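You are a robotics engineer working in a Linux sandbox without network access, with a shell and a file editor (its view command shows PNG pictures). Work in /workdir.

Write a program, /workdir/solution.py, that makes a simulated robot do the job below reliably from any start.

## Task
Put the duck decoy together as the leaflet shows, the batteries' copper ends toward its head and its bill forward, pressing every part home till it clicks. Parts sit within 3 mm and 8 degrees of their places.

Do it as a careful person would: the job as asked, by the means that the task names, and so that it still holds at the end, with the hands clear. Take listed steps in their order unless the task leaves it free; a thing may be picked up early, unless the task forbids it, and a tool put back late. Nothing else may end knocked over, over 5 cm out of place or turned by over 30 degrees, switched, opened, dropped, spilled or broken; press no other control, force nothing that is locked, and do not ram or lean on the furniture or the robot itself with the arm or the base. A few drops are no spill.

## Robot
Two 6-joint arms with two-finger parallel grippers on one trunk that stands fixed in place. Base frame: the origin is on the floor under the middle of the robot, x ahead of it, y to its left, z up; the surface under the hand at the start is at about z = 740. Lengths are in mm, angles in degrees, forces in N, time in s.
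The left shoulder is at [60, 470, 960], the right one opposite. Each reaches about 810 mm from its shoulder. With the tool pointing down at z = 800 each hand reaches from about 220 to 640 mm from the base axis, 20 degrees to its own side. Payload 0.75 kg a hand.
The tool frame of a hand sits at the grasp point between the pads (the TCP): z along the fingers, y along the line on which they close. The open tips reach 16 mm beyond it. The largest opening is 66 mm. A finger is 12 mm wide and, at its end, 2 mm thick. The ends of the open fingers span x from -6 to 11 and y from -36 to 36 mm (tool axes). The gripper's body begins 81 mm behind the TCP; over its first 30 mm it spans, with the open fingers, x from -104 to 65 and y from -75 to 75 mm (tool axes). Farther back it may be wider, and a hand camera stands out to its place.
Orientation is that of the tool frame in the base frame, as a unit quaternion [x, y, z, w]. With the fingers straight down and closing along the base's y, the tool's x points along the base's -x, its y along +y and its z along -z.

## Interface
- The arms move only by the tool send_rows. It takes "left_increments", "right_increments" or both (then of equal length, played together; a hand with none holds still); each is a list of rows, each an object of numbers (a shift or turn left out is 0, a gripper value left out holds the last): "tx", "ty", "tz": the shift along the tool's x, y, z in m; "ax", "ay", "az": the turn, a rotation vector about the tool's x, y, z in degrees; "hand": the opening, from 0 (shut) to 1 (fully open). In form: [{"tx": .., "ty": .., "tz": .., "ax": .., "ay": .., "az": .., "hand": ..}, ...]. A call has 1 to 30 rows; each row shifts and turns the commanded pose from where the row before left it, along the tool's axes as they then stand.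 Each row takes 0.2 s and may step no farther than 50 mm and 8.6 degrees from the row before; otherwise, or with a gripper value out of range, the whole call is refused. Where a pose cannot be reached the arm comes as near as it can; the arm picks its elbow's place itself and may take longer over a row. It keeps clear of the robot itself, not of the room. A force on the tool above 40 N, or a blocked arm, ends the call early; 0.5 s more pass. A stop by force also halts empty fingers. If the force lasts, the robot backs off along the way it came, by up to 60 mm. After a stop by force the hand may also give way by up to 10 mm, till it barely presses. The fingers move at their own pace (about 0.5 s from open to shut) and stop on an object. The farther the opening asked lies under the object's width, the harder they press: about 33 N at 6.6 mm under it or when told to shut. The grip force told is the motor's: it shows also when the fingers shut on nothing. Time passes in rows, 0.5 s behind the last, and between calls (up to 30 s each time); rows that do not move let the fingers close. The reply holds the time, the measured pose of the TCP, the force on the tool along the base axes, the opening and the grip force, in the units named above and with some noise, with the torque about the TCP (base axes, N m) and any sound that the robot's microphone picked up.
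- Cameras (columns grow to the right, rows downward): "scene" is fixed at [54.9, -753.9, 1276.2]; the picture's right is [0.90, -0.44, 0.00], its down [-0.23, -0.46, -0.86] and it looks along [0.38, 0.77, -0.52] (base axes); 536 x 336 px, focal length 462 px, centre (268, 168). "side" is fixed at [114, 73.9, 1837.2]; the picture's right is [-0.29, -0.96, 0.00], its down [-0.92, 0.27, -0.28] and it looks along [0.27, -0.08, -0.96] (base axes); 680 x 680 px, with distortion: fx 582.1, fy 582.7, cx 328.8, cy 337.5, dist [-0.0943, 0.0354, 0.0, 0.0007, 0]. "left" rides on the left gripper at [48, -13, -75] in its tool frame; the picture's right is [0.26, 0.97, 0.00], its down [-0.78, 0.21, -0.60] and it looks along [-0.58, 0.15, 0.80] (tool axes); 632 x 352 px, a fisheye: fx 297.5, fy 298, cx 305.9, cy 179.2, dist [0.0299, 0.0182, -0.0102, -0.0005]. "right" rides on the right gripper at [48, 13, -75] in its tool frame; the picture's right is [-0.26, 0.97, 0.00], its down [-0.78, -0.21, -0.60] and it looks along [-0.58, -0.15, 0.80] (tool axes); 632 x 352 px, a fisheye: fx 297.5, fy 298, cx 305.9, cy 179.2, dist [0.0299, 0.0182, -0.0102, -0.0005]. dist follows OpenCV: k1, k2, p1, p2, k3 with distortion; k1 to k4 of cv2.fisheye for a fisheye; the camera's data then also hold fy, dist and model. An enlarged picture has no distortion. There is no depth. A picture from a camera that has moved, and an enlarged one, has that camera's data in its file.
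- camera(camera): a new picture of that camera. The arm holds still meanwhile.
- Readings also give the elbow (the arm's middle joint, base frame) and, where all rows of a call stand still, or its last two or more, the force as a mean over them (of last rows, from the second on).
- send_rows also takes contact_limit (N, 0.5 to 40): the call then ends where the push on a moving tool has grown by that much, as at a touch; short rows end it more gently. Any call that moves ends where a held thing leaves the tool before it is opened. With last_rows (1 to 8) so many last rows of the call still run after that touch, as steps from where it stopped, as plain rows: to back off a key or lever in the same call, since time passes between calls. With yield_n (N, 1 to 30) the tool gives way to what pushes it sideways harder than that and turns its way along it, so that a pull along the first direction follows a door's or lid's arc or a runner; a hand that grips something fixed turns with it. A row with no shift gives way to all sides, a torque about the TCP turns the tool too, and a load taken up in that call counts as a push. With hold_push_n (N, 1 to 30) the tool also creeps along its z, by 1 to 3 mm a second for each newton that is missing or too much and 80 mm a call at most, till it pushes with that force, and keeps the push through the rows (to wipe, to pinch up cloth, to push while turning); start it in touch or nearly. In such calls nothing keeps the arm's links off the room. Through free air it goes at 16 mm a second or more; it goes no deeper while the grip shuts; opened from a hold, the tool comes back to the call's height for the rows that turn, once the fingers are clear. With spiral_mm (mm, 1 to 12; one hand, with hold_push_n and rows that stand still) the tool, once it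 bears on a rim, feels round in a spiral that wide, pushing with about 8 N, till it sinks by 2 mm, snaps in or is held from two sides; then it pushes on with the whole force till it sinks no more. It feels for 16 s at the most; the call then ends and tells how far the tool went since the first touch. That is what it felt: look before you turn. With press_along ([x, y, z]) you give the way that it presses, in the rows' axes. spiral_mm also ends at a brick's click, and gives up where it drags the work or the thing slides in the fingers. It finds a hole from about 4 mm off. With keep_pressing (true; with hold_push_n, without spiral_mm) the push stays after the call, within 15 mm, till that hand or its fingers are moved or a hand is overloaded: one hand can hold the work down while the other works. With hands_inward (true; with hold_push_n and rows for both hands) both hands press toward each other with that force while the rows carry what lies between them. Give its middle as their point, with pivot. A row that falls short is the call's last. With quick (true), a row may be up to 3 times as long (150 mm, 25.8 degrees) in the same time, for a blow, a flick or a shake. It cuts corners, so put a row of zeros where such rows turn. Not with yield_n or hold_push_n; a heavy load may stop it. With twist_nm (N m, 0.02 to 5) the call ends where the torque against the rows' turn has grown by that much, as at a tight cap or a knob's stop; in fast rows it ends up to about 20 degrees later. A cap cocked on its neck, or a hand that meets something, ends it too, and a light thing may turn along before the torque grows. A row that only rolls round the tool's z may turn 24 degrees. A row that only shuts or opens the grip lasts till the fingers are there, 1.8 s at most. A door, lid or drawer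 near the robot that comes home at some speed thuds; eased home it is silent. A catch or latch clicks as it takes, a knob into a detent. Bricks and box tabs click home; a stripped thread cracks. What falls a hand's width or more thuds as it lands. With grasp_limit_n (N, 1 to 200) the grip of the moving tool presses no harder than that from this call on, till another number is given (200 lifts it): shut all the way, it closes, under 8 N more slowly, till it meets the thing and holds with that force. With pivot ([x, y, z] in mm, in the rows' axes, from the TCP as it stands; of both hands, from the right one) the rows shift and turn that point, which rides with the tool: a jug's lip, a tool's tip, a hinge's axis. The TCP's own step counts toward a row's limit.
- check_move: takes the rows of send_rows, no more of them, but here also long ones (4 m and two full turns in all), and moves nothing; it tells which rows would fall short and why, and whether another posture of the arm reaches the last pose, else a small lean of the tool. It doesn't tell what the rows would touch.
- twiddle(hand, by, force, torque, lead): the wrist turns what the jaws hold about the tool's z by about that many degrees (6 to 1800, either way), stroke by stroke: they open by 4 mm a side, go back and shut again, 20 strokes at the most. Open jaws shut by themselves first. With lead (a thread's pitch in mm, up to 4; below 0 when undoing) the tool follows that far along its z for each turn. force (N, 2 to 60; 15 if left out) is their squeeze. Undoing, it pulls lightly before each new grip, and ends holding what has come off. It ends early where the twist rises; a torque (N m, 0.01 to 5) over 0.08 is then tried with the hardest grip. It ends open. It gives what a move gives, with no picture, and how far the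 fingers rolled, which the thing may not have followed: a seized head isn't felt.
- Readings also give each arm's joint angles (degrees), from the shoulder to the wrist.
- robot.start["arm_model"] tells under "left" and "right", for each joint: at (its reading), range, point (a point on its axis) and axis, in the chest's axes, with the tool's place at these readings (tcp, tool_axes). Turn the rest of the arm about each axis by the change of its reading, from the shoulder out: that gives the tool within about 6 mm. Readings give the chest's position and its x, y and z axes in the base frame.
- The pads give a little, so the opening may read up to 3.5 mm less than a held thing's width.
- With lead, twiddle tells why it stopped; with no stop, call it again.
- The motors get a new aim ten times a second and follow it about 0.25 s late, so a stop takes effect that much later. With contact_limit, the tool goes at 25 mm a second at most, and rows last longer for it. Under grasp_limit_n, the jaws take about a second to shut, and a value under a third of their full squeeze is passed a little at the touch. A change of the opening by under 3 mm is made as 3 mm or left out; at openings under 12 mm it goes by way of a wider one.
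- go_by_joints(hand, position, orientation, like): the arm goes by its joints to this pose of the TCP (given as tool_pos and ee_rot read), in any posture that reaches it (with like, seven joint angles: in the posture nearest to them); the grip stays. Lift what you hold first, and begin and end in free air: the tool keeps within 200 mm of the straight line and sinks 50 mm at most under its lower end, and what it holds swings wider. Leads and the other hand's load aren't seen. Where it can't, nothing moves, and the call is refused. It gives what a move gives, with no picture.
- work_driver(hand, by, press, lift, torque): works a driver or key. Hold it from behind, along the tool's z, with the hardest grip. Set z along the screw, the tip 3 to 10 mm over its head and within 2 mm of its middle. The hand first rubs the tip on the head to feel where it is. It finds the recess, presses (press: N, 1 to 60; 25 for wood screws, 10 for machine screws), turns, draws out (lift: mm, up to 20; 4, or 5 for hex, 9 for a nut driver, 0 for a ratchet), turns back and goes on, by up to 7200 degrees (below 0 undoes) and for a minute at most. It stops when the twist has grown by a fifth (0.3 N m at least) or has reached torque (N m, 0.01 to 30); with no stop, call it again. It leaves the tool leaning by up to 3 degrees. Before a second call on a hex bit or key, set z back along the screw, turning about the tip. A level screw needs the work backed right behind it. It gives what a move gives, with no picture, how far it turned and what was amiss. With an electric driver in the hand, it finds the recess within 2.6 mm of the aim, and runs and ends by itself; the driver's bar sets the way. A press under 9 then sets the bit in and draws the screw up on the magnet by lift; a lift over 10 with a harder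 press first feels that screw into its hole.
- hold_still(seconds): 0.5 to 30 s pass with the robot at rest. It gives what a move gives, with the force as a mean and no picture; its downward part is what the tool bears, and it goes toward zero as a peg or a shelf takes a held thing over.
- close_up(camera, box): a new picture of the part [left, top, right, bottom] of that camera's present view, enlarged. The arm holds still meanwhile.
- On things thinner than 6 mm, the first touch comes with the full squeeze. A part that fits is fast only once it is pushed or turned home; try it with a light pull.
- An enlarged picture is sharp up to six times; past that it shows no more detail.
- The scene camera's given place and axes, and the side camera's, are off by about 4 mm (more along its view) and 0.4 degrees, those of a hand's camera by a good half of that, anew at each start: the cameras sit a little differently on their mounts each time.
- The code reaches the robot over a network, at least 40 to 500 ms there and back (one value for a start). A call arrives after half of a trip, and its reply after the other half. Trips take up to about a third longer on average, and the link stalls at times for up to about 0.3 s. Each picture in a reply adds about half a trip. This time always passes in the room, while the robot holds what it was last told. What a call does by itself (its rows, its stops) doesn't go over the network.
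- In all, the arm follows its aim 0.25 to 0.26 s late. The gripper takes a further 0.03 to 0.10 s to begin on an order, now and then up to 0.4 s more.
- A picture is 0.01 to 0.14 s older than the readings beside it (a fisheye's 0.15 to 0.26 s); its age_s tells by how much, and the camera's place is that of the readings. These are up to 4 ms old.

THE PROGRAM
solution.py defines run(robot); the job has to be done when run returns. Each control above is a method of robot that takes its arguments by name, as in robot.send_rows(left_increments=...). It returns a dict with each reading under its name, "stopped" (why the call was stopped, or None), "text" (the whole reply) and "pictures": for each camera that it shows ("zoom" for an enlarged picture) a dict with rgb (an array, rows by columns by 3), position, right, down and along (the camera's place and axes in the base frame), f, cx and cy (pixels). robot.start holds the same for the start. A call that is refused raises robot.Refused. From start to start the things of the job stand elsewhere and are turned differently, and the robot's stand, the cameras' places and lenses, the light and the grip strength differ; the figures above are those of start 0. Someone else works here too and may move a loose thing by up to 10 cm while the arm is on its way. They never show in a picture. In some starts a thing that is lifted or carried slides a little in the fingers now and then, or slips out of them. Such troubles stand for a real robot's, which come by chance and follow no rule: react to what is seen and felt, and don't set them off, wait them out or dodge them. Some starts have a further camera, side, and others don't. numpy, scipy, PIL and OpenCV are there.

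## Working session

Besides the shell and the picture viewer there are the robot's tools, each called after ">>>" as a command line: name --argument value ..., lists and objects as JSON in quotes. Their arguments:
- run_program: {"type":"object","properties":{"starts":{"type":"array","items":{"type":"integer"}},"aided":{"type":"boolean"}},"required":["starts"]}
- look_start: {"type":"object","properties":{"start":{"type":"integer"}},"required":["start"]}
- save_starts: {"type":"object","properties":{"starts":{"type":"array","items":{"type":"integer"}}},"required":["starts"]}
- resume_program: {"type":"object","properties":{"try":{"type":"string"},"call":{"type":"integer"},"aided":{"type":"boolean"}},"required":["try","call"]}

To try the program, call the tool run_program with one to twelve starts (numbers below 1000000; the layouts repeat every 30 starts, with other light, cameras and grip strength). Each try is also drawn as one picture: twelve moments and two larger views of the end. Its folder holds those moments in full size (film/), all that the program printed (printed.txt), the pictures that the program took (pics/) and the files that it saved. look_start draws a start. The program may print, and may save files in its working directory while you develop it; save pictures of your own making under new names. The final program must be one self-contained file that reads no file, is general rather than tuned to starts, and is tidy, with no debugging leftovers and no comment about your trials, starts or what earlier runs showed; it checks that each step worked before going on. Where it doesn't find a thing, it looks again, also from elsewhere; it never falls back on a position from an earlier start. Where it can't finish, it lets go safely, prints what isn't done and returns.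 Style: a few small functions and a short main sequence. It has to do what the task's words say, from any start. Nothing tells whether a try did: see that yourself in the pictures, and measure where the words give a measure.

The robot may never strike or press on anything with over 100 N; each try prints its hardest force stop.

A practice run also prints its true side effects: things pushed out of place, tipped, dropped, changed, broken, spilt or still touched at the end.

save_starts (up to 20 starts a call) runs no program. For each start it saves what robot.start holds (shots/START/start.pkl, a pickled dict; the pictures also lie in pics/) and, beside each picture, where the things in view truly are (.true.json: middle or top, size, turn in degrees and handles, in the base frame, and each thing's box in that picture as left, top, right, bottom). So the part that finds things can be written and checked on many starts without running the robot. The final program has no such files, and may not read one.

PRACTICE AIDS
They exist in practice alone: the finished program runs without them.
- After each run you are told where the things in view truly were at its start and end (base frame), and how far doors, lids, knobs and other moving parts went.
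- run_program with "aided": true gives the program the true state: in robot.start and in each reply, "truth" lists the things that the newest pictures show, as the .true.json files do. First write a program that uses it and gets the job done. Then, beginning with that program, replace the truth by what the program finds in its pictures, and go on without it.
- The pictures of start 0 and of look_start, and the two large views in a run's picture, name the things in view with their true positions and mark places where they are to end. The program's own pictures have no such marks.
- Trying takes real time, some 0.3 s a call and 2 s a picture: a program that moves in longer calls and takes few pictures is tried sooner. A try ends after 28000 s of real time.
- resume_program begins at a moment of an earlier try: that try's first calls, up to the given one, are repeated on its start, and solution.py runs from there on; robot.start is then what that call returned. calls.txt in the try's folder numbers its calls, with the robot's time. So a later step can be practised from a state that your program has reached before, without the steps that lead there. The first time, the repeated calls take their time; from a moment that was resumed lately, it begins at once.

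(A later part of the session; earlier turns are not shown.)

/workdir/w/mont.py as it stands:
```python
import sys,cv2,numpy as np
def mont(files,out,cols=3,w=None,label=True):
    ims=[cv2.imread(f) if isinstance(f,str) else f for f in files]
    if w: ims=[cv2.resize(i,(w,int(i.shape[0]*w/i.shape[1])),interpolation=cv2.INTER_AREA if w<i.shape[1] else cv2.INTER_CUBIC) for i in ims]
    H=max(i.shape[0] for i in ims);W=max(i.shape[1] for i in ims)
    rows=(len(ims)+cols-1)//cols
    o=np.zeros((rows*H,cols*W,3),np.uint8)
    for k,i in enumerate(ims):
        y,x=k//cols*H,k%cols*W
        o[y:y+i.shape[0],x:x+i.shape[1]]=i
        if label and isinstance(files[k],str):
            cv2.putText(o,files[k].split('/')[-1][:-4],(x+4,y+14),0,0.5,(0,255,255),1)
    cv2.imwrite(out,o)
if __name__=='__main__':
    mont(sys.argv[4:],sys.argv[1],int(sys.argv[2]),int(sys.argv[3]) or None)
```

```bash
cd /workdir/src; cat f_parts.py g_plan.py h_find.py dev.py x5.py x2.py build.sh res.sh
```

```text
# ---------------------------------------------------------------- the parts

UP = np.array([0, 0, 1.])
FAN = [turn(y=pitch) for pitch in range(-45, 46, 15)]
PLAY = 8  # the jaws open this much wider than a part
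# tool is in the part's frame and includes lean, which the jaws square up. Only a firm grasp serves for fitting.
Grasp = namedtuple("Grasp", "tool width firm lean", defaults=(np.eye(4),))
# Where a part can be. In a seat, out leads out of it; the part is past its mouth, and then clear, so far out.
Place = namedtuple("Place", "pose out mouth clear", defaults=(UP, 0, 0))


def grasps(frames, reach, width, firm=True):
    """The fingers come down each frame's z and close along its y, with their tips so far past its origin."""
    return [Grasp(F @ turn(y=180) @ turn(z=flip) @ shift(-2.3, 0, reach - 16), width, firm)
            for F in frames for flip in (0, 180)]


class Part:
    """A part with its grasps, its poses at rest on the table, and the turns that leave it the same (twins).

    If it has a top, the shut fingers can press it home there.
    """

    def __init__(self, name, shape, tint, holds, rests, seat, twins=(np.eye(4),), top=None, side=0):
        self.name, self.shape, self.tint, self.seat, self.twins = name, shape, tint, seat, np.array(twins)
        self.grasps = [g for g in holds if shape.distance(inv(g.tool), hand_points(g.width + PLAY), 2) >= 1.8]
        self.pokes = grasps([shift(z=top) @ turn(z=yaw) @ turn(x=lean)
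                             for lean in (0, 15, 30) for yaw in range(0, 360, 45) if top], 0, 0)
        rests = [T @ shift(*-shape.middle) for T in rests]
        self.rests = [shift(z=-carry(T, shape.points)[:, 2].min()) @ T for T in rests]
        self.side, self.place, self.lost_at, self.firm, self.home = side, None, None, True, False


def battery(x):
    holds = grasps(FAN, 6, 26) + grasps([turn(z=90) @ F for F in FAN], 6, 50, False)
    holds += grasps([shift(x=18 * end) @ turn(y=pitch * end) for end in (1, -1) for pitch in range(-45, 91, 15)], 5, 26, False)
    return Part("battery", BATTERY, DARK, holds, [np.eye(4)], Place(shift(x, 0, -16.6), UP, 24, 48),
                [turn(x=roll) for roll in (0, 180, 135, -135, 90, -90, 10, -10, 20, -20)], 12.9)


def receiver():
    holds = grasps([shift(z=z) @ turn(y=pitch) for z in (0, 4) for pitch in range(-135, 136, 15)], 2, 26)
    holds += grasps([turn(y=face) @ turn(z=90) @ F for face in (-90, 90) for F in FAN], 2, 25, False)
    holds += grasps([turn(z=90) @ turn(y=pitch) for pitch in range(0, 360, 45)], -2, 14, False)
    return Part("receiver", RECEIVER, YELLOW, holds, [turn(y=90), turn(), turn(x=90), turn(x=180)],
                Place(shift(-56.8, 0, -21.5), UP, 11, 52), [np.eye(4), turn(z=180)], 12.5)


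def hatch():
    holds = [g for yaw, width in ((0, 12), (90, 47))
             for g in grasps([shift(z=12) @ turn(z=yaw) @ F for F in FAN], 4.5, width)]
    holds += grasps([turn(y=180) @ shift(x, 0, 3.5) @ F for x in (-40, 0, 40) for F in FAN[1:-1]], 1, 60, False)
    return Part("hatch", HATCH, DARK, holds, [turn(), turn(x=153), turn(x=180)], Place(np.eye(4), UP, 7, 30),
                [np.eye(4), turn(z=180)], 18)


def head():
    neck = [shift(z=9.5) @ turn(z=side * around) @ turn(y=90 - min(rise, (around - 80) * .8))
            for side in (1, -1) for around in (60, 75, 90, 100, 110, 120, 135, 150) for rise in (-40, -20, 0, 20, 40)]
    holds = grasps(np.unique(neck, axis=0), 6, 35) + grasps([shift(6, 0, 40) @ F for F in FAN], 10, 41)
    holds += grasps([shift(46, 0, 34.4) @ turn(y=14) @ turn(x=side * roll) @ F
                     for side in (1, -1) for roll in (70, 90, 110) for F in FAN], 6, 17, False)
    return Part("head", HEAD, GREEN, holds, [turn(x=87), turn(x=-87)], Place(shift(107, 0, 1.8), UP, 16, 36), top=62.3)


def wing(side):
    """The leaflet shows the left wing (side 1) brown side up, and the right one white side up."""
    hub = [shift(y=19) @ turn(y=roll) @ turn(x=pitch) @ turn(z=90)
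           for roll in range(0, 360, 15) for pitch in (-30, -15, 0, 15) if abs(roll % 180 - 90) > 20]
    blade = [shift(x, 100) @ turn(y=np.sign(x) * 90) @ turn(z=90) @ F for x in (-26, 26) for F in FAN]
    seat = Place(shift(37.2, side * 72.4, -41.8) @ turn(x=90 - side * 90), np.array([0, side, 0.]), 17, 36)
    holds = grasps(hub, 9, 15) + grasps([F for F in hub if abs(F[2, 2]) > .9], 5, 15) + grasps(blade, 8, 4, False)
    return Part("wing", WING, PAPER, holds, [turn(), turn(y=180)], seat, side=side)


# ---------------------------------------------------------------- planning: which hand takes a part how

BACK = 60  # the hand comes at a part, and leaves it, from this far along its fingers
Step = namedtuple("Step", "cost arm grasp place")
NO_STEP, COST = Step(np.inf, None, None, None), attrgetter("cost")
LEANS = [shift(z=12) @ turn(x=angle) @ shift(z=-13) for angle in (-12, 12)]
HANDOVER = 13  # the cost of changing hands


def seat_of(bench, part):
    return part.seat._replace(pose=bench.duck @ part.seat.pose, out=bench.duck[:3, :3] @ part.seat.out)


def strain(spare, room):
    """The cost of coming near the joints' limits and near things."""
    return max(12 - spare, 0) ** 2 / 16 + 12 / room - 1.5 if spare > 2 and room > .5 else np.inf


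def step_at(bench, part, arm, grasp, place, slack=0.):
    """The cheapest way, among the part's twins, to take or leave it at a place with this grasp."""
    T = place.pose @ part.twins @ grasp.tool
    away = shift(*place.out * place.clear) @ T if place.clear else T @ shift(z=-BACK)
    ways = np.array([T, T @ shift(z=-BACK / 2), T @ shift(z=-BACK), away])
    spare, best = arm.spare(ways).min(0) + 2 * slack, NO_STEP
    for k in np.flatnonzero(T[:, 2, 2] < .3):
        room = 8
        for q, share in zip(arm.joints(ways[:, k]) if spare[k] > 2 else [], (1, 2, 2, 2)):
            if strain(spare[k], room) < best.cost:
                free = bench.room(arm.points(q, grasp.width + PLAY), part, limit=8 * share)
                room = min(room, free / share + slack)
        if strain(spare[k], room) < best.cost:
            room = bench.room(carry(away[k] @ inv(grasp.tool), part.shape.skin()), part, limit=room)
        if strain(spare[k], room) < best.cost:
            best = Step(strain(spare[k], room), arm, grasp, place._replace(pose=place.pose @ part.twins[k]))
    return best


def taking(bench, part, arm, grasp, slack):
    """The step that takes the part up with this grasp; where there is no room for it, the hand leans to a side."""
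    step = step_at(bench, part, arm, grasp, part.place, slack)
    if step.cost > 8 and not part.place.mouth:
        leaning = [grasp._replace(tool=grasp.tool @ lean, lean=lean) for lean in LEANS]
        other = min((step_at(bench, part, arm, g, part.place, slack) for g in leaning), key=COST)
        step = min(step, other._replace(cost=other.cost + 8), key=COST)
    return step


def between_hands(first, second):
    """How near two hands come to each other while one takes a part over from the other, with these grasps."""
    room = 8 * (first.tool[:3, 2] @ second.tool[:3, 2] < .2)
    for back, play in ((0, 0), (0, PLAY), (8, PLAY), (20, PLAY), (BACK, PLAY)):
        for stays, goes in ((first, second), (second, first)):
            if room > 2:
                points = carry(goes.tool @ shift(z=-back), hand_points(goes.width + play))
                room = hand_shape(stays.width).distance(stays.tool, points, room)
    return room


def beside(part, hold, taker, grasp):
    """The step, as yet without a place, by which a hand takes the part with a twin of this grasp next to a hold."""
    options = [grasp._replace(tool=twin @ grasp.tool) for twin in part.twins]
    return min((Step(strain(99, between_hands(hold, g) - 1.5), taker, g, None) for g in options), key=COST)


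def meeting(bench, part, giver, hold, step, spots):
    """The same step at the best of these poses in the air: easy to reach, low, and not over the duck."""
    hands = [(arm, g.tool @ shift(z=-back)) for arm, g in ((giver, hold), step[1:3]) for back in (0, BACK)]
    spare = np.min([arm.spare(spots @ T) for arm, T in hands], axis=0)
    _, aside, height = carry(inv(bench.duck), spots[:, :3] @ np.r_[part.shape.middle, 1]).T
    liked = np.argsort(height / 20 - np.minimum(abs(aside), 150) / 15 - np.minimum(spare, 22))
    for k in liked[spare[liked] > 8][:12]:
        postures = [(arm, arm.joints(spots[k] @ T)) for arm, T in hands]
        forearms = {arm: arm.body(q, 0)[:1] for arm, q in postures}
        points = carry(spots[k], part.shape.skin())
        if all(bench.room(np.r_[arm.points(q, WIDEST), points], part, besides=forearms[bench.other(arm)]) >= 30
               for arm, q in postures):
            return step._replace(cost=step.cost + strain(spare[k], 8), place=Place(spots[k]))
    return NO_STEP


def air_spots(bench, part, count=4000):
    """Poses of the part in the air between the two shoulders."""
    spots = np.tile(np.eye(4), (count, 1, 1))
    spots[:, :3, :3] = Rotation.from_quat(bench.random.normal(size=(count, 4))).as_matrix()
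    spots[:, :3, 3] = bench.random.uniform([340, -180, RIM + 10], [480, 180, RIM + 240], (count, 3))
    return spots @ shift(*-part.shape.middle)


def plan(bench, part, slack=0.):
    """The steps that bring the part to its seat: taking it unless it is held, changing hands, and fitting it."""
    held = [(arm, Grasp(inv(arm.held[1]), round(arm.width + 1), part.firm)) for arm in bench.arms if arm.held]
    hands, seat, spots = list(product(bench.arms, part.grasps)) + held, seat_of(bench, part), air_spots(bench, part)
    n, steps, sides = len(hands), {}, np.array([arm.side for arm, _ in hands])
    costs = np.pad(np.where(sides[:, None] != sides, HANDOVER + 2., np.inf), (0, 2), constant_values=np.inf)
    for k, (arm, grasp) in enumerate(hands):
        steps[n, k] = NO_STEP if held else taking(bench, part, arm, grasp, slack)
        steps[k, n + 1] = step_at(bench, part, arm, grasp, seat, max(slack, k >= n - len(held))) if grasp.firm else NO_STEP
        costs[n, k], costs[k, n + 1] = steps[n, k].cost + 1, steps[k, n + 1].cost + 1
    while True:
        total, before = dijkstra(csgraph_from_dense(costs, np.inf), indices=n - len(held), return_predecessors=True)
        chain = [n + 1]
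        while before[chain[0]] >= 0:
            chain.insert(0, before[chain[0]])
        links = list(zip(chain, chain[1:]))
        vague = [link for link in links if not steps.get(link, NO_STEP).place]
        if not vague:
            bench.cost, bench.tries = total[-1], len(steps) - 2 * n  #dev
            return [steps[link] for link in links]
        a, b = vague[0]
        if (a, b) in steps:
            found = {b: meeting(bench, part, *hands[a], steps[a, b], spots)}
        else:
            found = {b: beside(part, hands[a][1], *hands[b]) for b in np.flatnonzero(sides != sides[a])}
        for b, step in found.items():
            steps[a, b], costs[a, b] = step, step.cost + HANDOVER + (step.place is None)


# ---------------------------------------------------------------- finding the parts

ON_TABLE = [8, 8, 2, 4, 4, 10]  # how far off a guess at a lying part may be


def table_grid(bench):
    x, y = np.mgrid[-200:380:4, -450:480:4]
    return carry(bench.duck, np.stack([x, y, 0 * x + TABLE + 14], axis=-1))


def seen_cells(view, grid):
    return cv2.erode(np.uint8(view.shows(grid.reshape(-1, 3))).reshape(grid.shape[:2]), np.ones((3, 3))) > 0


def blobs(bench, view, part):
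    """The points over the table where the view shows a patch of the part's colour and size."""
    grid = table_grid(bench)
    seen = seen_cells(view, grid) & ((grid[..., 1] - bench.duck[1, 3]) * part.side >= 0)
    if not seen.any():
        return []
    colour = np.log(cv2.remap(view.image, np.float32(view.pixels(grid)), None, cv2.INTER_LINEAR) + 1)
    strength = np.clip((colour - np.median(colour[seen], axis=0)) @ part.tint, 0, 25 / part.shape.radius) * seen
    xx, xy, yy = (gaussian_filter(strength, part.shape.radius / 12, order=d) for d in ((2, 0), (1, 1), (0, 2)))
    roundness = -(xx + yy) - np.hypot(xx - yy, 2 * xy)
    peaks = (roundness == cv2.dilate(roundness, np.ones((11, 11)))) & (roundness > roundness.max() / 5)
    return grid[peaks][np.argsort(-roundness[peaks])[:5]]


def shown(view, shape, T):
    """The share of a shape that lies open to the view."""
    return 0. if T is None else view.shows(carry(T, shape.skin())).mean()


def recognise(bench, part, views, point, radius):
    """The match in the first view for the part lying within radius of a point; all views have a say in it."""
    guesses = [shift(*point[:2], bench.table) @ turn(z=yaw) @ rest for rest in part.rests for yaw in range(0, 360, 10)]
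    matches = [fit(part.shape, views[:1], T, ON_TABLE) for T in search(part.shape, views[0], guesses, radius, 10, True)]
    return max(matches, default=Match(None),
               key=lambda m: m.score + sum(fit(part.shape, [v], m.pose, [3] * 6).score for v in views[1:]))


def inspect(bench, part, view, point):
    """Looks at what may be the part from near by, till it is plain how it lies; tells whether it is the part."""
    views, radius, toward = [view], part.shape.radius, np.zeros(3)
    match = recognise(bench, part, views, point, 10 + radius / 2)
    if match.share < .75 or shown(view, part.shape, match.pose) < .45:
        return False
    print('  blob', part.name, point - bench.duck[:3, 3], '%.2f %.2f' % match[1:3], match.count)  #dev
    for _ in range(4):
        if part.shape is RECEIVER:  # only its label tells which way round it is
            toward = unit((match.pose[:3, 2] + bench.random.normal(0, .1, 3)) * [1, 1, 0])
            plain = any(unit(v.eye - match.pose[:3, 3]) @ match.pose[:3, 2] > .25 for v in views[:-1])
        else:
            plain = match.least > .75 and shown(views[0], part.shape, match.pose) > .8
        point = carry(match.pose, part.shape.middle)
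        near = None if plain else bench.view_of(point, radius + 40, (170 + radius, 230 + radius), [part], toward)
        if near is None:
            break
        views.insert(0, near)
        match = recognise(bench, part, views, point, 15)
        print('    near', gap(match.pose, bench.duck) if match.count else None, '%.2f %.2f' % match[1:3], match.count)  #dev
        if match.share < .65 or match.least < .4 and shown(near, part.shape, match.pose) > .8:
            return False
    skin = carry(match.pose, part.shape.skin())
    if match.least > .6 and all(shape.distance(T, skin, 0) > -8 for shape, T in bench.things()):
        part.place = Place(match.pose)
    return bool(part.place)


def find_leaflet(bench):
    """Finds where the leaflet stands; till then the arms keep out of every place where it may stand."""
    guesses = [bench.duck @ shift(185, y, TABLE) @ turn(z=yaw) for y in (-70, 0, 70) for yaw in range(-12, 13, 3)]
    views = []
    for y in (200, -200) * 3:
        views += filter(None, [bench.view_of(carry(bench.duck, (140, y, TABLE)), 240, (350, 440))])
        found = [T for view in views for T in search(LEAFLET, view, guesses, 70, 2, level=True)]
        found = [T @ shift(y=along) for T in found for along in range(-60, 61, 15)]
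        match = best_fit(LEAFLET, views, found, [10, 10, 1, .2, .3, 4], (20, 14, 10))
        print('  leaflet', match.count and gap(match.pose, bench.duck), '%.2f' % match.share, match.count)  #dev
        if len(views) > 1 and match.share > .7 and match.count > 150:
            bench.leaflet = match.pose
            return


def survey(bench, parts):
    """Looks at what has been seen least of the table, first where one was lost; tells whether these parts are found."""
    grid = table_grid(bench)

    def around(point, radius):
        return np.exp(-np.sum((grid - point)[..., :2] ** 2, axis=2) / radius ** 2)

    unseen = .05 + around(carry(bench.duck, (30, -270, 0)), 250) + around(carry(bench.duck, (30, 270, 0)), 250)
    unseen += sum(20 * around(part.lost_at, 100) for part in parts if part.lost_at is not None)
    for shape, T in bench.things()[:2]:
        unseen *= 1 - .9 * shape.hides(T, T[:3, 3] + 1000 * UP, grid.reshape(-1, 3)).reshape(unseen.shape)
    for _ in range(30):
        target = grid.reshape(-1, 3)[gaussian_filter(unseen, 14, mode="constant").argmax()]
        unseen *= 1 - .6 * around(target, 90)
        view = bench.view_of(target, 240, (330, 440))
        print('  survey', (target - bench.duck[:3, 3])[:2], view and view.arm.name)  #dev
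        if view:
            unseen *= 1 - .85 * cv2.erode(np.float32(seen_cells(view, grid)), np.ones((9, 9)))
            for part in sorted(parts, key=lambda p: -p.shape.radius):
                view.covers = bench.things()
                if part.place is None:
                    any(inspect(bench, part, view, point) for point in blobs(bench, view, part))
        if all(part.place for part in parts):
            return True
    return False


# ---------------------------------------------------------------- development only
import pickle, time
np.set_printoptions(precision=1, suppress=True, linewidth=220)
import builtins, sys, traceback
SPY = [None]
def print(*a, **k):
    with open('dev.txt', 'a') as f: builtins.print('%3d' % (SPY[0].n if SPY[0] else 0), *a, file=f)
class Spy:
    def __init__(s, robot):
        s.robot, s.start, s.Refused, s.log, s.n, s.t0, s.last = robot, robot.start, robot.Refused, [], 0, time.time(), robot.start
        s.truth = robot.start.get('truth'); SPY[0] = s
    def __getattr__(s, name):
        def call(**k):
            r = getattr(s.robot, name)(**k); s.n += 1
            d = {a: b for a, b in r.items() if a not in ('pictures',)}
            d['call'], d['args'], d['n'] = name, k, s.n
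            s.log.append(d)
            if 'time_s' in r: s.last = r
            if r.get('heard') or r.get('stopped'): print('      **', r.get('heard'), str(r.get('stopped'))[:70], [v for k, v in r.items() if 'since the first' in k])
            if r.get('truth'): s.truth = r['truth']
            return r
        return call
    def save(s):
        pickle.dump(s.log, open('log.pkl', 'wb')); print('calls', s.n, 'real %.0f s' % (time.time() - s.t0), 'robot', s.last['time_s'])
VIEWS = []
_look = Arm.look
def look(self, point, radius, covers=()):
    v = _look(self, point, radius, covers); v.n = self.robot.n; v.width = self.width; v.tag = TAG[0]; VIEWS.append(v); return v
Arm.look = look
TAG = ['']
_fit = fit
def fit(shape, views, *a, **k):
    m = _fit(shape, views, *a, **k)
    for v in views:
        if m.count and hasattr(v, 'n'):
            best = v.__dict__.setdefault('fits', {}); name = next(n for n in ('DUCK','HEAD','HATCH','WING','BATTERY','RECEIVER','LEAFLET') if globals()[n] is shape)
            if name not in best or m.score > best[name][1]: best[name] = (v.inward @ m.pose, m.score)
    return m
def dump_views(bench, name='views.pkl'):
    pickle.dump(dict(duck=bench.duck, error={a.name: a.error for a in bench.arms},
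        views=[dict(n=v.n, arm=v.arm.name, read=v.read, mount=v.arm.mount, f=v.f, centre=v.centre, width=v.width, tag=v.tag, fits=getattr(v, 'fits', {})) for v in VIEWS]), open(name, 'wb'))
def save_state(b, name):
    pickle.dump(dict(duck=b.duck, leaflet=b.leaflet, arms=[dict(error=a.error, aim=a.aim, trim=a.trim, adrift=a.adrift, held=a.held and (b.parts.index(a.held[0]), a.held[1])) for a in b.arms], n=b.robot.n,
        parts=[dict(place=p.place and tuple(p.place), home=p.home, firm=p.firm) for p in b.parts]), open(name + '.pkl', 'wb'))
    print('STATE', name, 'call', b.robot.n, 'time', b.robot.last['time_s'], 'real %.0f' % (time.time() - b.robot.t0))
def load_state(b, name):
    D = pickle.load(open(name, 'rb')); b.duck, b.leaflet = D['duck'], D.get('leaflet'); b.robot.n += D['n']
    for p, d in zip(b.parts, D['parts']):
        if 'place' in d: p.__dict__.update(d); p.place = p.place and Place(*p.place)
    for a, d in zip(b.arms, D['arms']):
        a.adrift = False; a.__dict__.update(d); a.held = a.held and (b.parts[a.held[0]], a.held[1])
def start(robot):
    return Bench(Spy(robot), all_parts())
def show(b):
    for p in b.parts: print(' ', p.name, p.place and gap(p.place.pose, b.duck))
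def said(r):
    t = r['text']; return ' | '.join(l for l in t.split('\n') if not l.startswith(('left', 'right', 'chest', 'time_s', 'truth')))[:400]
def tell(robot, name):
    return [(t['centre'], t['yaw'], t['tilt']) for t in robot.truth or [] if name in t['name']]
BENCH = []
_run = run
def run(robot):
    try: _run(Spy(robot))
    except Exception: print(traceback.format_exc()); builtins.print('CRASH')
    finally:
        b = BENCH[0]; b.robot.save(); dump_views(b); builtins.print([p.name for p in b.parts if not p.home])
def run(robot):
    b = start(robot)
    try:
        load_state(b, STATE)
        for k, p in enumerate(b.parts):
            if not p.home:
                save_state(b, 's%d' % k); install(b, p)
    except Exception: print(traceback.format_exc())
    finally:
        b.robot.save(); dump_views(b); builtins.print([p.name for p in b.parts if not p.home])
#!/bin/bash
cd /workdir/src
cat [a-j]_*.py > ../w/core.py
cat ../w/core.py dev.py $@ > ../solution.py
python3 -c "import sys;sys.path.insert(0,'/workdir');import solution"
#!/bin/bash
cd /workdir/src; echo "STATE = '/workdir/runs/$1/$2.pkl'" > state.py; ./build.sh state.py x2.py; python3 -c "
import pickle;print('call',pickle.load(open('/workdir/runs/$1/$2.pkl','rb'))['n'])"
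```

```bash
cd /workdir; cat w/lg.sh; w/lg.sh 028_start10 101 157 settle; echo; w/lg.sh 028_start28 81 230 'settle|survey'
```

```text
#!/bin/bash
# lg.sh try from to
awk -v a=$2 -v b=$3 '$1+0>=a && $1+0<=b && $1 ~ /^[0-9]+$/' /workdir/runs/$1/dev.txt | grep -v -E "${4:-settle}" | sed -E 's/ +/ /g; s/stopped in row [0-9]+ \((left|right) hand\): //; s/\[ /[/g' | cut -c1-${W:-150}
101 look battery [0.1 0.1 0.9 -0. -0.2 0.4] 0.79 226
101 STATE s1 call 101 time 297.1 real 434
101 battery 34 R50[0.6 0.6 -0.6] L26[0.1 -1. -0.2] L26[0. 0. -1.] [694.9 -199.8 750.3]
106 look battery [1.2 1.5 0.6 0.2 -0.3 0.9] 0.95 252
112 at grasp [-1.1 -0.3 0.5 0.3 -0.1 -0.1] [-4.5 -1.7 2.3]
113 width 50.7 50 [0. 0.5 0.9 0.2 -0.2 0. ] [-1.5 -0.4 2.7]
115 in hand [-2.4 0.1 2.2 -7.3 2.5 0.9] 0.89 138 slid [-2.6 -0.1 2.5 -5.5 -38.2 3.6] 0.89 135
115 battery 19 held L26[0.1 -0.9 -0.3] L26[0. 0. -1.] [405.5 -142.7 906.6]
117 in hand [0.1 0.1 -0.1 -0.3 -0.5 -0.1] 0.88 138 slid [0.2 0.1 -0.3 -0.4 1.7 -0.4] 0.88 139
120 look battery [-0.5 -1.4 2.3 0.2 -0.1 -1.1] 0.89 200
124 at grasp [-1. -0.5 -0.4 0.3 0. 0. ] [-3.1 4.1 1.6]
125 width 25.2 26 [-0.8 -0.8 -0.3 0.2 -0.1 0.1] [-2. 4.5 1.8]
128 in hand [-0. 0. -0.3 0.7 -0.5 0.7] 0.91 100 slid [-0. -0. -0.3 0.8 -0.6 0.7] 0.92 101
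128 battery 4 held L26[0. -0. -1.] [415.1 97.6 847.5]
131 in hand [-0. 0. -0. 0. -0.1 -0.1] 0.87 100 slid [-0.1 0.1 -0. 0.5 -0.3 -0.2] 0.88 100
131 duck [-0.4 0.2 -0.5 -0. 0. 0. ] 0.93 204
134 above [-0.7 0.4 0. 0.1 -0. 0.1] F [-2.8 4.4 -1.3]
135 in 18 [-0.1 0.7 4.3 -0.1 -0.3 0.1] F [0.6 0.5 5.4] 25.2 False
136 ** None it sank and bears again, or is held from [[2.4, -1.2, -10.5]]
136 felt [2.3 -0.7 11.7 -0.6 -0.6 0.2] F [-2.2 0.3 -0.8] 25.2 False
137 press 8 [0.1 0.4 12.6 -0. -0.2 0.1] F [-1.3 0.9 -0.3] 25.2 False
138 press 14 [0. 0.5 12.7 -0. -0.2 -0. ] F [1.1 -1.8 2.6] 25.2 False
139 press 20 [-0.1 0.4 12.5 0.1 -0.1 -0. ] F [-0.4 -0.3 6.9] 25.2 False
140 press 6.666666666666667 [-0.1 0.3 12.5 0.1 -0.1 -0. ] F [-0.3 1.6 -1.4] 25.2 False
142 poke 0.0 ('right', array([0.4, 0.4, -0.9]))
148 look battery [-4.6 -2.3 5.4 0.1 -1.2 -8.1] 0.46 211
152 at grasp [0.8 -2.2 -0.4 -0. 0. 0. ] [-2.6 -5. 0.4]
153 press 8 [-1. -3.5 -11.4 -1.1 0.8 -0.1] F [0.3 -1.5 7.8] 0.0 False
154 press 2.6666666666666665 [2.3 -2.2 -11.7 -0.2 0.3 -0.1] F [0.1 -3.4 6.6] 0.0 False
155 no hand can take the battery from where it lies
157 Not fitted: battery, receiver, hatch, head, wing, wing
157 calls 157 real 533 s robot 432.9

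 81 near [141.7 77.2 -117. 78.5 60.2 -79.1] 0.99 0.97 145
 81 battery [198.4 -184.7 -114.5 -0.1 0.6 131.9]
 81 battery [54.4 -243.9 -114.1 -2.1 0.2 88.9]
 81 receiver [141.7 77.2 -117. 78.5 60.2 -79.1]
 81 hatch [34.1 379.4 -120. -0.7 0.7 -145.2]
 81 head [38.9 -181.2 -107.9 3.3 122.7 128.4]
 81 wing [-111.6 134.7 -116. 3.2 2.1 -1.8]
 81 wing [-109.2 -135.2 -114.5 -2.4 -5.1 -179.1]
 81 STATE s0 call 81 time 276.6 real 413
 81 battery 42 L26[0.6 -0.4 -0.7] R26[-0.4 0.9 -0.2] L26[-0.2 -0.8 -0.6] L26[-0.3 -0. -1. ] [622.8 12.6 750.5]
 84 look battery [0.2 0.1 2.4 0.8 0. 0.2] 0.88 216
 88 at grasp [-1. -0.5 -0.5 -0. -0. -0.2] [-5.8 3.2 1.4]
 89 width 24.9 26 [-1. -1. -0.6 -0.1 0.3 -0.3] [-4.3 2.9 2. ]
 91 in hand [-0.3 0.7 1.3 -0.3 -6.1 0.5] 0.91 117 slid [-0.3 0.7 1.4 -0.3 -6.2 0.4] 0.91 118
 91 battery 32 held R26[-0.6 0.7 -0.3] L26[0. -0.3 -1. ] L26[0. 0. -1.] [354.6 -43. 888.9]
 93 in hand [0.1 -0. -0. -0.3 0. 0.3] 0.83 117 slid [0.1 -0.1 -0. -0. 0.1 0.1] 0.84 117
 96 look battery [-1.8 -0.3 -2.7 -0.1 -0.6 -0.1] 0.72 216
 99 at grasp [-0.6 0.1 -1.8 -0.3 0.1 -0.2] [3.2 1.1 -1.7]
100 width 25.0 26 [-0.9 0.3 -1.5 -0.3 0.1 -0.2] [1.2 0.5 0.3]
103 in hand [0.3 0.3 0. 0.4 0. -0.5] 0.86 127 slid [0.3 0.3 0. 0.4 0. -0.2] 0.86 127
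103 battery 19 held L26[0.9 -0.3 -0.3] L26[-0.3 -0. -1. ] [392.1 12.2 880.6]
107 in hand [-0. -0.2 0.1 0.3 -0.1 0.2] 0.87 126 slid [-0. -0.2 0.1 0.3 -0.1 0.1] 0.87 126
111 look battery [1.2 0.5 5.6 0.4 0.4 0.3] 0.98 204
113 at grasp [-0.1 -0.3 0.9 -0. -0.1 -0.1] [-1.7 3.2 0.6]
114 width 24.9 26 [1. -0.5 1.1 0. -0.1 -0.1] [-1.5 4.8 1.3]
117 in hand [-0.4 0.7 1. -0.2 -0.6 -0.5] 0.91 113 slid [-0.4 0.7 1. -0.1 -0.6 -0.5] 0.91 113
117 battery 5 held L26[-0.3 0. -1. ] [464.4 197.4 848.4]
121 in hand [0.1 0.1 -0.1 -0. 0.1 -0.2] 0.74 113 slid [0.2 0.3 -0.1 -0.3 0.8 -0.9] 0.80 113
121 duck [0.1 -0. 0.3 0. 0.2 -0. ] 0.87 310
123 above [0.5 0.6 1.2 0.2 -0.3 0. ] F [3.5 -0.5 -1.8]
124 in 18 [-0.6 0.3 0.2 0. 0. -0.3] F [1.1 -0.3 0.9] 24.9 False
125 in 0 [-0.1 -1. 0.7 0.2 -0.2 -0.2] F [0.6 -2.1 1.1] 24.9 False
126 press 8 [-0.3 -0.9 -0.2 0.2 -0.2 -0.2] F [0.2 -0.8 9.3] 24.9 False
127 press 14 [-0.3 -0.9 -0.3 0.1 -0.3 -0.2] F [3.3 -1.9 18.7] 24.9 False
128 press 20 [-0.3 -0.8 -0.3 -0.1 -0.5 -0.2] F [4.1 -3.1 21.1] 24.9 False
129 press 6.666666666666667 [-0.4 -0.8 -0.3 -0.2 -0.3 -0.1] F [-0.7 0.5 9.5] 24.9 False
131 poke 0.0 ('left', array([0., -0., -1.]))
134 look battery [-1.9 1.2 -0.1 1.7 0.6 -0.4] 0.82 268
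136 at grasp [0. -0.2 0.7 0.2 0.1 0.1] [0.7 -1.1 1.9]
137 press 8 [0.3 0.1 -0.2 -0. -0.1 -0. ] F [2.6 -1.3 14.2] 0.0 False
138 press 14 [0.3 0.1 -0.2 -0. -0.1 -0. ] F [2.7 -1.4 20. ] 0.0 False
139 press 20 [0.3 0.2 -0.3 -0. -0.1 -0. ] F [4.1 -2.9 23. ] 0.0 False
140 press 26 [0.3 0.2 -0.3 -0. -0.1 -0. ] F [5.1 -3.2 27.8] 0.0 False
141 press 32 [0.3 0.3 -0.3 -0. -0.1 -0. ] F [5.2 -4.1 29.3] 0.0 False
142 press 38 [0.3 0.5 -0.3 0.1 -0.2 -0. ] F [8.6 -4.1 37.3] 0.0 False
143 ** None the force on the tool passed its limit a []
143 press 44 [-0.2 1.1 -0.3 0.1 -0.2 -0. ] F [1.3 -0.5 0.2] 0.0 False
144 battery 12 L26[0.3 0. -1. ] L26[0.3 0. -1. ] [462.1 197.7 848.2]
148 look battery [-0.4 -0.1 0.1 2.1 -0.3 0.2] 0.88 273
150 at grasp [0.4 -0.2 1.8 0.3 -0.3 0.1] [0.6 0.5 2.7]
151 width 25.0 26 [0.6 -0.8 1.3 0.1 -0.3 0. ] [-1. 0. 6.4]
153 in hand [-0.1 0.6 0.5 -1. 0. 0.2] 0.86 136 slid [-0.1 0.6 0.4 0.7 0. -0.1] 0.86 135
153 battery 4 held L26[0.3 -0. -1. ] [464.4 197.4 848.4]
155 in hand [0. 0.1 -0. 0. 0.1 0. ] 0.79 137 slid [0. 0.1 0. 0.3 0.1 -0.1] 0.80 137
155 duck [0.4 0.6 0.1 -0.3 0. -0.1] 0.95 373
156 above [-0.6 -0.5 0. 0.1 0. 0.2] F [0.3 -0.1 1.5]
157 in 18 [-0.3 0. 0.2 0.1 0. 0.2] F [1.1 -1.1 1.7] 25.0 False
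158 in 0 [0.6 -0.3 0.3 0.2 -0.1 -0. ] F [0.1 -0.7 1.4] 25.0 False
159 press 8 [0.6 0.3 -0.4 0.2 0. -0. ] F [2.2 -1.8 10.3] 25.0 False
160 ** snap None []
160 press 14 [0.8 0.2 -0.5 0. -0.3 -0.1] F [1.3 -0.9 19.9] 25.0 True
161 press 4.666666666666667 [0.4 0.1 -0.3 0.1 -0.2 -0. ] F [-2. 0.2 10.2] 25.0 True
164 look battery [0.6 -0.1 0.5 -0.5 0.2 -0.4] 0.86 272
164 STATE s1 call 164 time 459.6 real 561
164 battery 21 R26[0. 0.9 -0.5] L26[0.3 -0.2 -0.9] L26[-0.3 -0. -1. ] [478.7 -46.7 750.8]
169 look battery [0.2 -0.2 0.3 1.8 0.3 0.3] 0.83 247
173 at grasp [-1.7 1.1 -0.9 0.2 0. 0.2] [-2.6 -2.3 1.2]
174 width 25.1 26 [-1.4 1.6 -1.1 0.3 0.3 0. ] [-1.6 -0.8 2. ]
176 in hand [-1. 0.3 1.6 0.9 1.3 0.3] 0.95 93 slid [-0.7 0.4 1.8 0.7 2.1 0.2] 0.95 93
176 battery 19 held L26[0.9 0. -0.5] L26[-0.3 -0. -1. ] [343.7 -29.3 880.6]
178 in hand [-0.1 -0.1 -0.1 0.2 -0.3 -0.1] 0.91 93 slid [-0.2 -0.1 -0.1 0.1 -0.5 -0.1] 0.92 93
182 look battery [2.6 1.3 5.9 1.1 -2. -0.3] 0.91 207
184 at grasp [0.8 0.1 0.5 0. 0.1 -0.2] [-1.9 4.3 0.8]
185 width 24.9 26 [1.4 -0.4 1.1 -0. -0.1 -0.1] [-1.3 5.1 1.9]
188 in hand [0.7 0.7 -0.9 -0.5 -0.2 -0.3] 0.84 116 slid [0.7 0.7 -0.9 -0.2 -0.2 -0.4] 0.85 116
188 battery 4 held L26[-0.3 0. -1. ] [412.6 197.2 848.4]
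191 in hand [0.1 -0. -0.1 -0. 0. -0. ] 0.90 115 slid [0.2 -0. -0.3 -0. 0.2 -0. ] 0.91 116
191 duck [-0. -0.1 0.2 -0.1 0. -0.1] 0.92 223
196 above [0. -0.6 -0.4 0.1 0.1 0.1] F [-0.2 -0.5 0.8]
197 in 18 [0.4 0.2 3.3 -0.2 -0.4 0. ] F [0.6 -1.9 7.1] 24.9 False
198 ** None it sank and bears again, or is held from [[1.9, 0.4, -9.4]]
198 felt [2.4 0.6 11.9 -0.4 -0.8 0.2] F [0.4 -0.5 4.6] 24.9 False
199 press 8 [1.7 0.9 12.5 -0.3 -0.5 0.2] F [-1.3 -0.2 0.8] 24.9 False
200 press 14 [1.7 0.9 12.4 -0.3 -0.5 0.2] F [3.1 -1.2 7.7] 24.9 False
201 press 20 [1.6 1. 12.4 -0.3 -0.4 0.2] F [3.2 -1.4 8.5] 24.9 False
202 press 6.666666666666667 [0.9 1.1 12.5 -0.3 -0.2 0.1] F [1.3 -0.9 1.4] 24.9 False
204 poke 0.0 ('left', array([0., -0., -1.]))
208 look battery [10.7 0.5 6.5 -1.4 1.6 2.4] 0.46 205
210 at grasp [1.1 -0.7 3.1 -0.5 -0.3 0.2] [1.8 -0.8 6. ]
211 press 8 [0.4 0.1 -0.4 -0. -0.1 -0. ] F [3. -1.3 11.2] 0.0 False
212 press 14 [0.7 0. -0.7 -0.1 -0.3 0.1] F [4.4 -1.4 19.7] 0.0 False
213 press 20 [0.7 0.2 -0.8 -0.3 -0.1 0.1] F [3.9 -2.4 22.4] 0.0 False
214 press 26 [0.8 0.2 -0.9 -0.5 -0.2 0.3] F [6.3 -4.4 28.7] 0.0 False
215 press 32 [1. 1.6 -1.1 -0.3 -0.5 0.5] F [4.9 -3.7 27.8] 0.0 False
216 press 38 [1. 1.6 -1.2 -0.3 -0.5 0.5] F [7.4 -4.5 34.2] 0.0 False
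217 ** None the force on the tool passed its limit a []
217 press 44 [1.8 1.5 -0.8 -0.5 -0.6 0.3] F [0.9 -0.8 0. ] 0.0 False
218 battery 7 L26[0. -0. -1.] L26[0. 0. -1.] [413.4 198.2 861.1]
222 look battery [-3.3 0.2 3.4 0.2 5.6 -4.7] 0.42 273
```

```bash
cd /workdir/w; export OMP_NUM_THREADS=1 OPENBLAS_NUM_THREADS=1; cat sv.py; ls ../runs/028_start10 ../runs/028_start10/film; python3 sv.py 2 700 028_start10 131 148
```

```text
from dv import *
import sys,core
from mont import mont
ims=[]
cols,w=int(sys.argv[1]),int(sys.argv[2])
for a in sys.argv[3:]:
    if '_' in a: V,duck=views(a);run=a;continue
    raw=a.endswith('r');n=int(a.rstrip('r'));v=min(V,key=lambda v:abs(v.n-n))
    im=draw(v,[] if raw else [(getattr(core,k),v.camera@T) for k,(T,sc) in getattr(v,'fits',{}).items() if sc>0],scale=w/v.rgb.shape[1])
    cv2.putText(im,'%s %d'%(run,v.n),(4,14),0,.5,(0,255,255),1);ims.append(im)
mont(ims,'/workdir/w/a.png',cols)
../runs/028_start10:
calls.txt
dev.txt
film
film.png
log.pkl
pics
printed.txt
s0.pkl
s1.pkl
solution.py
views.pkl

../runs/028_start10/film:
00_0s.png
01_24s.png
02_46s.png
03_72s.png
04_94s.png
05_125s.png
06_154s.png
07_208s.png
08_254s.png
09_306s.png
10_369s.png
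11_433s.png
```

View /workdir/w/a.png

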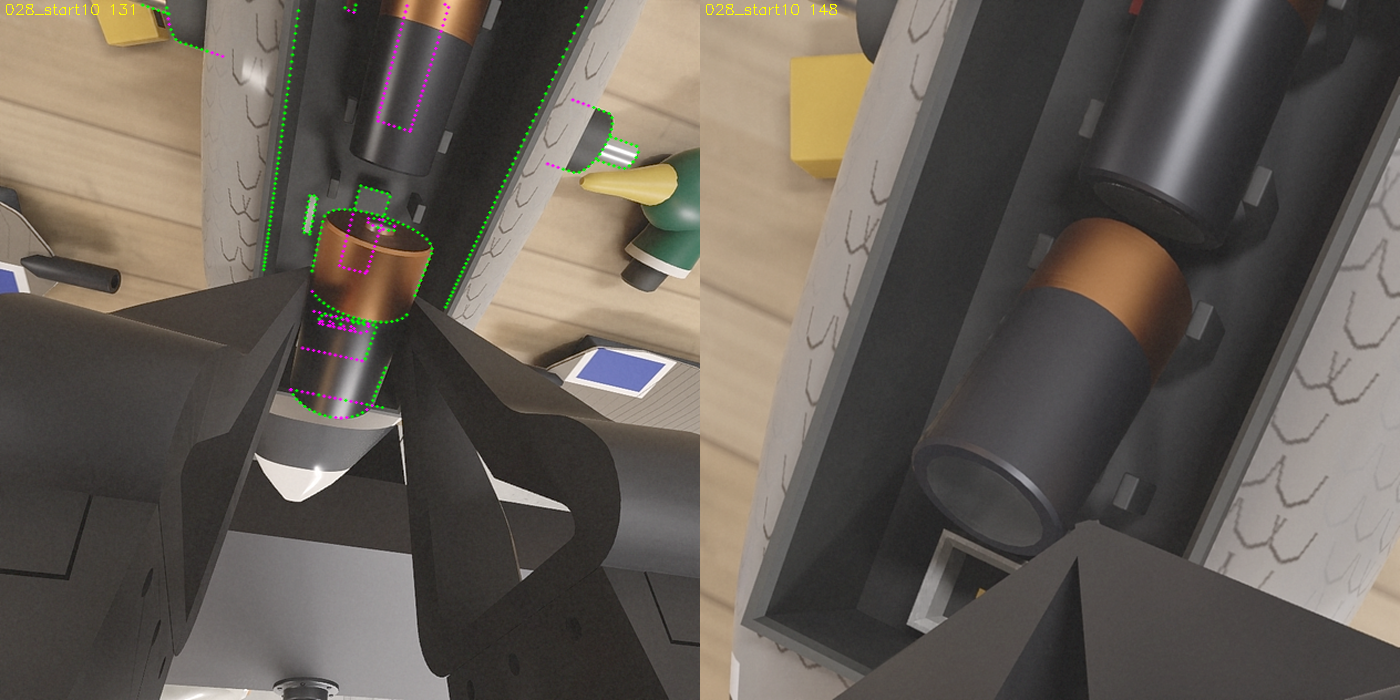

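```bash
cd /workdir; W=130 w/lg.sh 028_start12 219 330 'settle|survey'
```

```text
219 look hatch [0.1 0.1 0.3 -0. 0.3 0.1] 0.98 580
219 STATE s4 call 219 time 545.2 real 636
219 head 17 R35[0.2 0.1 -1. ] L41[-0.2 -0.8 -0.5] L41[0.7 -0. -0.7] [622.9 -243.3 756.8]
223 look head [-0.8 -0.4 1. 0.2 0.1 -0.1] 0.92 300
227 at grasp [-2.1 1.2 -1. -0.2 0.4 0.4] [-6. -2.4 0.7]
228 width 34.3 35 [-0.1 1.4 -0.6 0. -0. 0.1] [-2.4 -1. 2.8]
230 in hand [0.6 0.6 -0.2 0. 0.8 0.1] 0.83 275 slid [0.6 0.6 -0.2 0. 0.8 0.1] 0.83 275
230 head 15 held L41[0.6 -0.4 -0.7] L41[0.7 -0. -0.7] [412.3 -101.2 916.7]
232 in hand [0. 0. -0.1 0.3 -0.2 -0. ] 0.86 275 slid [0. 0. -0.1 0.3 -0.2 -0. ] 0.87 275
236 look head [-1.6 -1.2 1.9 -0.1 0. -0.5] 0.66 228
239 at grasp [0.2 1. -0.8 0.1 0.3 0.1] [-2. 3.5 1.1]
240 width 38.1 41 [-0.2 0.2 -0.3 0. 0.1 0. ] [-2.7 4.7 0.4]
243 in hand [-0.5 -0.1 -0.5 0.1 -0.6 0.5] 0.81 149 slid [-0.6 0.2 -0.4 -0.1 -0.5 0.3] 0.83 142
243 head 1 held L39[0.7 -0. -0.7] [629. 93.4 866.7]
246 in hand [-0.1 -0.1 -0.1 -0.2 0.1 0. ] 0.85 145 slid [-0.1 -1. 0. 0.5 0.3 1.1] 0.84 148
246 duck [-0.2 0.3 -0. 0. 0. -0. ] 0.84 19
250 above [0.4 0.1 0.9 0.1 -0.1 0. ] F [-1.8 1.5 -2.2]
251 in 10 [1.1 -1.1 3.7 -0.2 -0.4 0.2] F [-0.8 -0.9 3.2] 38.1 False
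252 ** None it sank and bears again, or is held from [[0.2, -0.1, -5.2]]
252 felt [1.2 -1.3 7.2 0.2 -1. -0. ] F [-2.8 3.1 3.3] 38.1 False
253 press 8 [1.7 -1.1 7.4 -0.3 -0.3 -0.1] F [-1.4 3.5 -2.8] 38.1 False
254 press 14 [1.9 -1. 7.3 -0.2 0. 0.5] F [0.2 1.9 2.9] 38.1 False
255 press 20 [1.9 -0.6 6.7 -0.2 -0.1 0.4] F [6.1 -5.2 11.6] 38.1 False
256 press 6.666666666666667 [1.9 -0.9 6.6 -0.2 -0.3 0.3] F [3.1 -3.8 6.7] 38.1 False
258 poke inf None
258 head 2 L41[0.7 -0. -0.7] L41[0.7 -0. -0.7] [630.7 92.7 873.3]
262 look head [-1.8 1.2 -1.2 0.5 1. 0.2] 0.70 270
265 at grasp [0.5 0.4 0.9 -0.1 0.1 0.1] [-6. 4.1 -0.2]
266 width 38.1 41 [0.6 0.5 1.1 -0. 0.1 0.1] [-6.7 4.9 0.9]
268 in hand [2.5 0.6 2.4 -0.5 2.4 0.4] 0.82 147 slid [2.5 0.6 2.4 -0.5 2.4 0.3] 0.82 147
268 head 1 held L39[0.7 0. -0.7] [629. 93.4 866.7]
270 in hand [0. 0. 0. -0. -0. -0.] 0.82 147 slid [0.1 0.3 -0.1 -0.3 -0.1 -0.4] 0.83 147
270 duck [-0.1 0. 0. -0. 0. -0. ] 0.56 9
273 above [0.3 0.3 0.4 0.1 0.1 0.1] F [-1.3 0.2 -2.1]
274 in 10 [1.4 0. 2.8 -0.1 -0.3 -0.1] F [-1.9 1.5 2.4] 38.1 False
275 ** None it sank and bears again, or is held from [[1.8, -0.3, -6.4]]
275 felt [3.1 -0.3 4.9 -0. -1.5 -0.1] F [-3.5 2.6 1.5] 38.1 False
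276 press 8 [4.1 -0.2 5. -0.4 -0.2 -0.2] F [-2.9 4.5 -0.6] 38.1 False
277 press 14 [4.1 -0.1 5. -0.5 -0.1 -0.1] F [-0.2 2.4 4.2] 38.1 False
278 press 20 [4.1 -0. 4.9 -0.5 -0.1 -0. ] F [6.1 -3.6 9.2] 38.1 False
279 press 6.666666666666667 [3.9 -0.2 5. -0.6 0. 0.1] F [-1.6 3.2 -2.9] 38.1 False
281 poke inf None
281 head 2 L41[0.7 -0. -0.7] L41[0.7 -0. -0.7] [632.9 93.2 871.7]
285 look head [-3.5 1.1 0.3 -0.3 2.9 0.6] 0.70 274
288 at grasp [-1.4 0.4 -0.6 -0. 0.2 0.1] [-5.9 4.5 -0.6]
289 width 38.1 41 [-1. 0.2 -0.3 0.1 0.4 0.1] [-6.8 5.5 -0.3]
291 in hand [2.6 -0.2 1.2 -0.6 2.7 0.9] 0.81 151 slid [2.6 -0.4 1.2 -0.5 2.6 1.1] 0.82 151
291 head 1 held L39[0.7 0. -0.7] [629. 93.4 866.7]
293 in hand [0. -0. -0. 0. 0. -0.] 0.75 151 slid [-0. 0.5 1.1 0.3 0.1 -0.3] 0.82 152
293 duck [-0.1 0.4 -0. 0. 0. 0. ] 0.67 12
298 above [-0.3 -0.4 0.6 -0.2 0.1 -0.1] F [1.3 -0.3 -0.6]
299 in 10 [2.1 -2.2 5.9 -0.1 -0.8 -0.5] F [-1. -2. 9.3] 38.1 False
300 ** None it sank and bears again, or is held from [[1.1, 1.6, -9.7]]
300 felt [3.1 -0.3 6.2 0.4 -1.8 -0.3] F [-2.5 3.2 2.3] 38.1 False
301 press 8 [4.5 0.1 6.6 -0.4 -0.3 -0.4] F [-1.3 3.8 -1.2] 38.1 False
302 press 14 [4.5 0.1 6.5 -0.5 -0.1 -0.3] F [2.8 -1.7 5.3] 38.1 False
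303 press 20 [4.6 0.2 6.4 -0.4 -0.1 -0.1] F [0.5 1. 8.1] 38.1 False
304 press 6.666666666666667 [4.5 0.1 6.5 -0.3 -0.1 -0.1] F [-2. 2.4 -2.5] 38.1 False
306 poke inf None
306 head 2 L41[0.7 -0. -0.7] L41[0.7 -0. -0.7] [633.4 93.9 873.1]
310 look head [-3.8 0.4 -0.2 -0.6 4.3 1.2] 0.71 271
312 at grasp [0.1 1. 0.8 -0. 0.1 0.1] [-7.5 5.1 -1. ]
313 width 38.1 41 [0.5 0.5 1.5 -0. 0.1 0.1] [-5. 4.2 0.9]
315 in hand [2.6 0.5 1.4 -1.4 2.6 0.1] 0.84 149 slid [2.6 0.1 1.4 -1.1 2.7 0.6] 0.86 148
315 head 1 held L39[0.7 0. -0.7] [629. 93.4 866.7]
317 in hand [0. 0. 0. -0. -0. 0.] 0.83 145 slid [0. -1.2 0.3 1.1 0.2 1.4] 0.81 149
317 duck [-0.1 0.2 -0. 0. 0. -0. ] 0.67 12
321 above [-0.5 -0.2 2.3 -0.1 -0.1 0. ] F [-6. 4.9 -1.1]
322 in 10 [1. -0.1 4.3 -0.3 -0.1 0.2] F [-5.3 4.9 1.4] 38.1 False
323 ** None it sank and bears again, or is held from [[1.8, -0.4, -6.4]]
323 felt [3.5 -0.6 6.1 -0.4 -1.1 0.1] F [-2.7 3.8 -0.8] 38.1 False
324 press 8 [3.9 -0.8 6.4 -0.8 -0.2 0.2] F [-2.1 4.3 -3.4] 38.1 False
325 press 14 [3.8 -0.6 6.2 -0.7 0. 0.3] F [3.1 -2.5 3.6] 38.1 False
326 press 20 [3.8 -0.6 6.2 -0.7 0. 0.3] F [3.8 -1.5 7.9] 38.1 False
327 press 6.666666666666667 [4. -0.8 6. -0.6 0.1 0.2] F [2.4 -3.8 5.8] 38.1 False
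329 poke inf None
329 head 2 L41[0.7 -0. -0.7] L41[0.7 -0. -0.7] [632.9 92.8 872.7]
```

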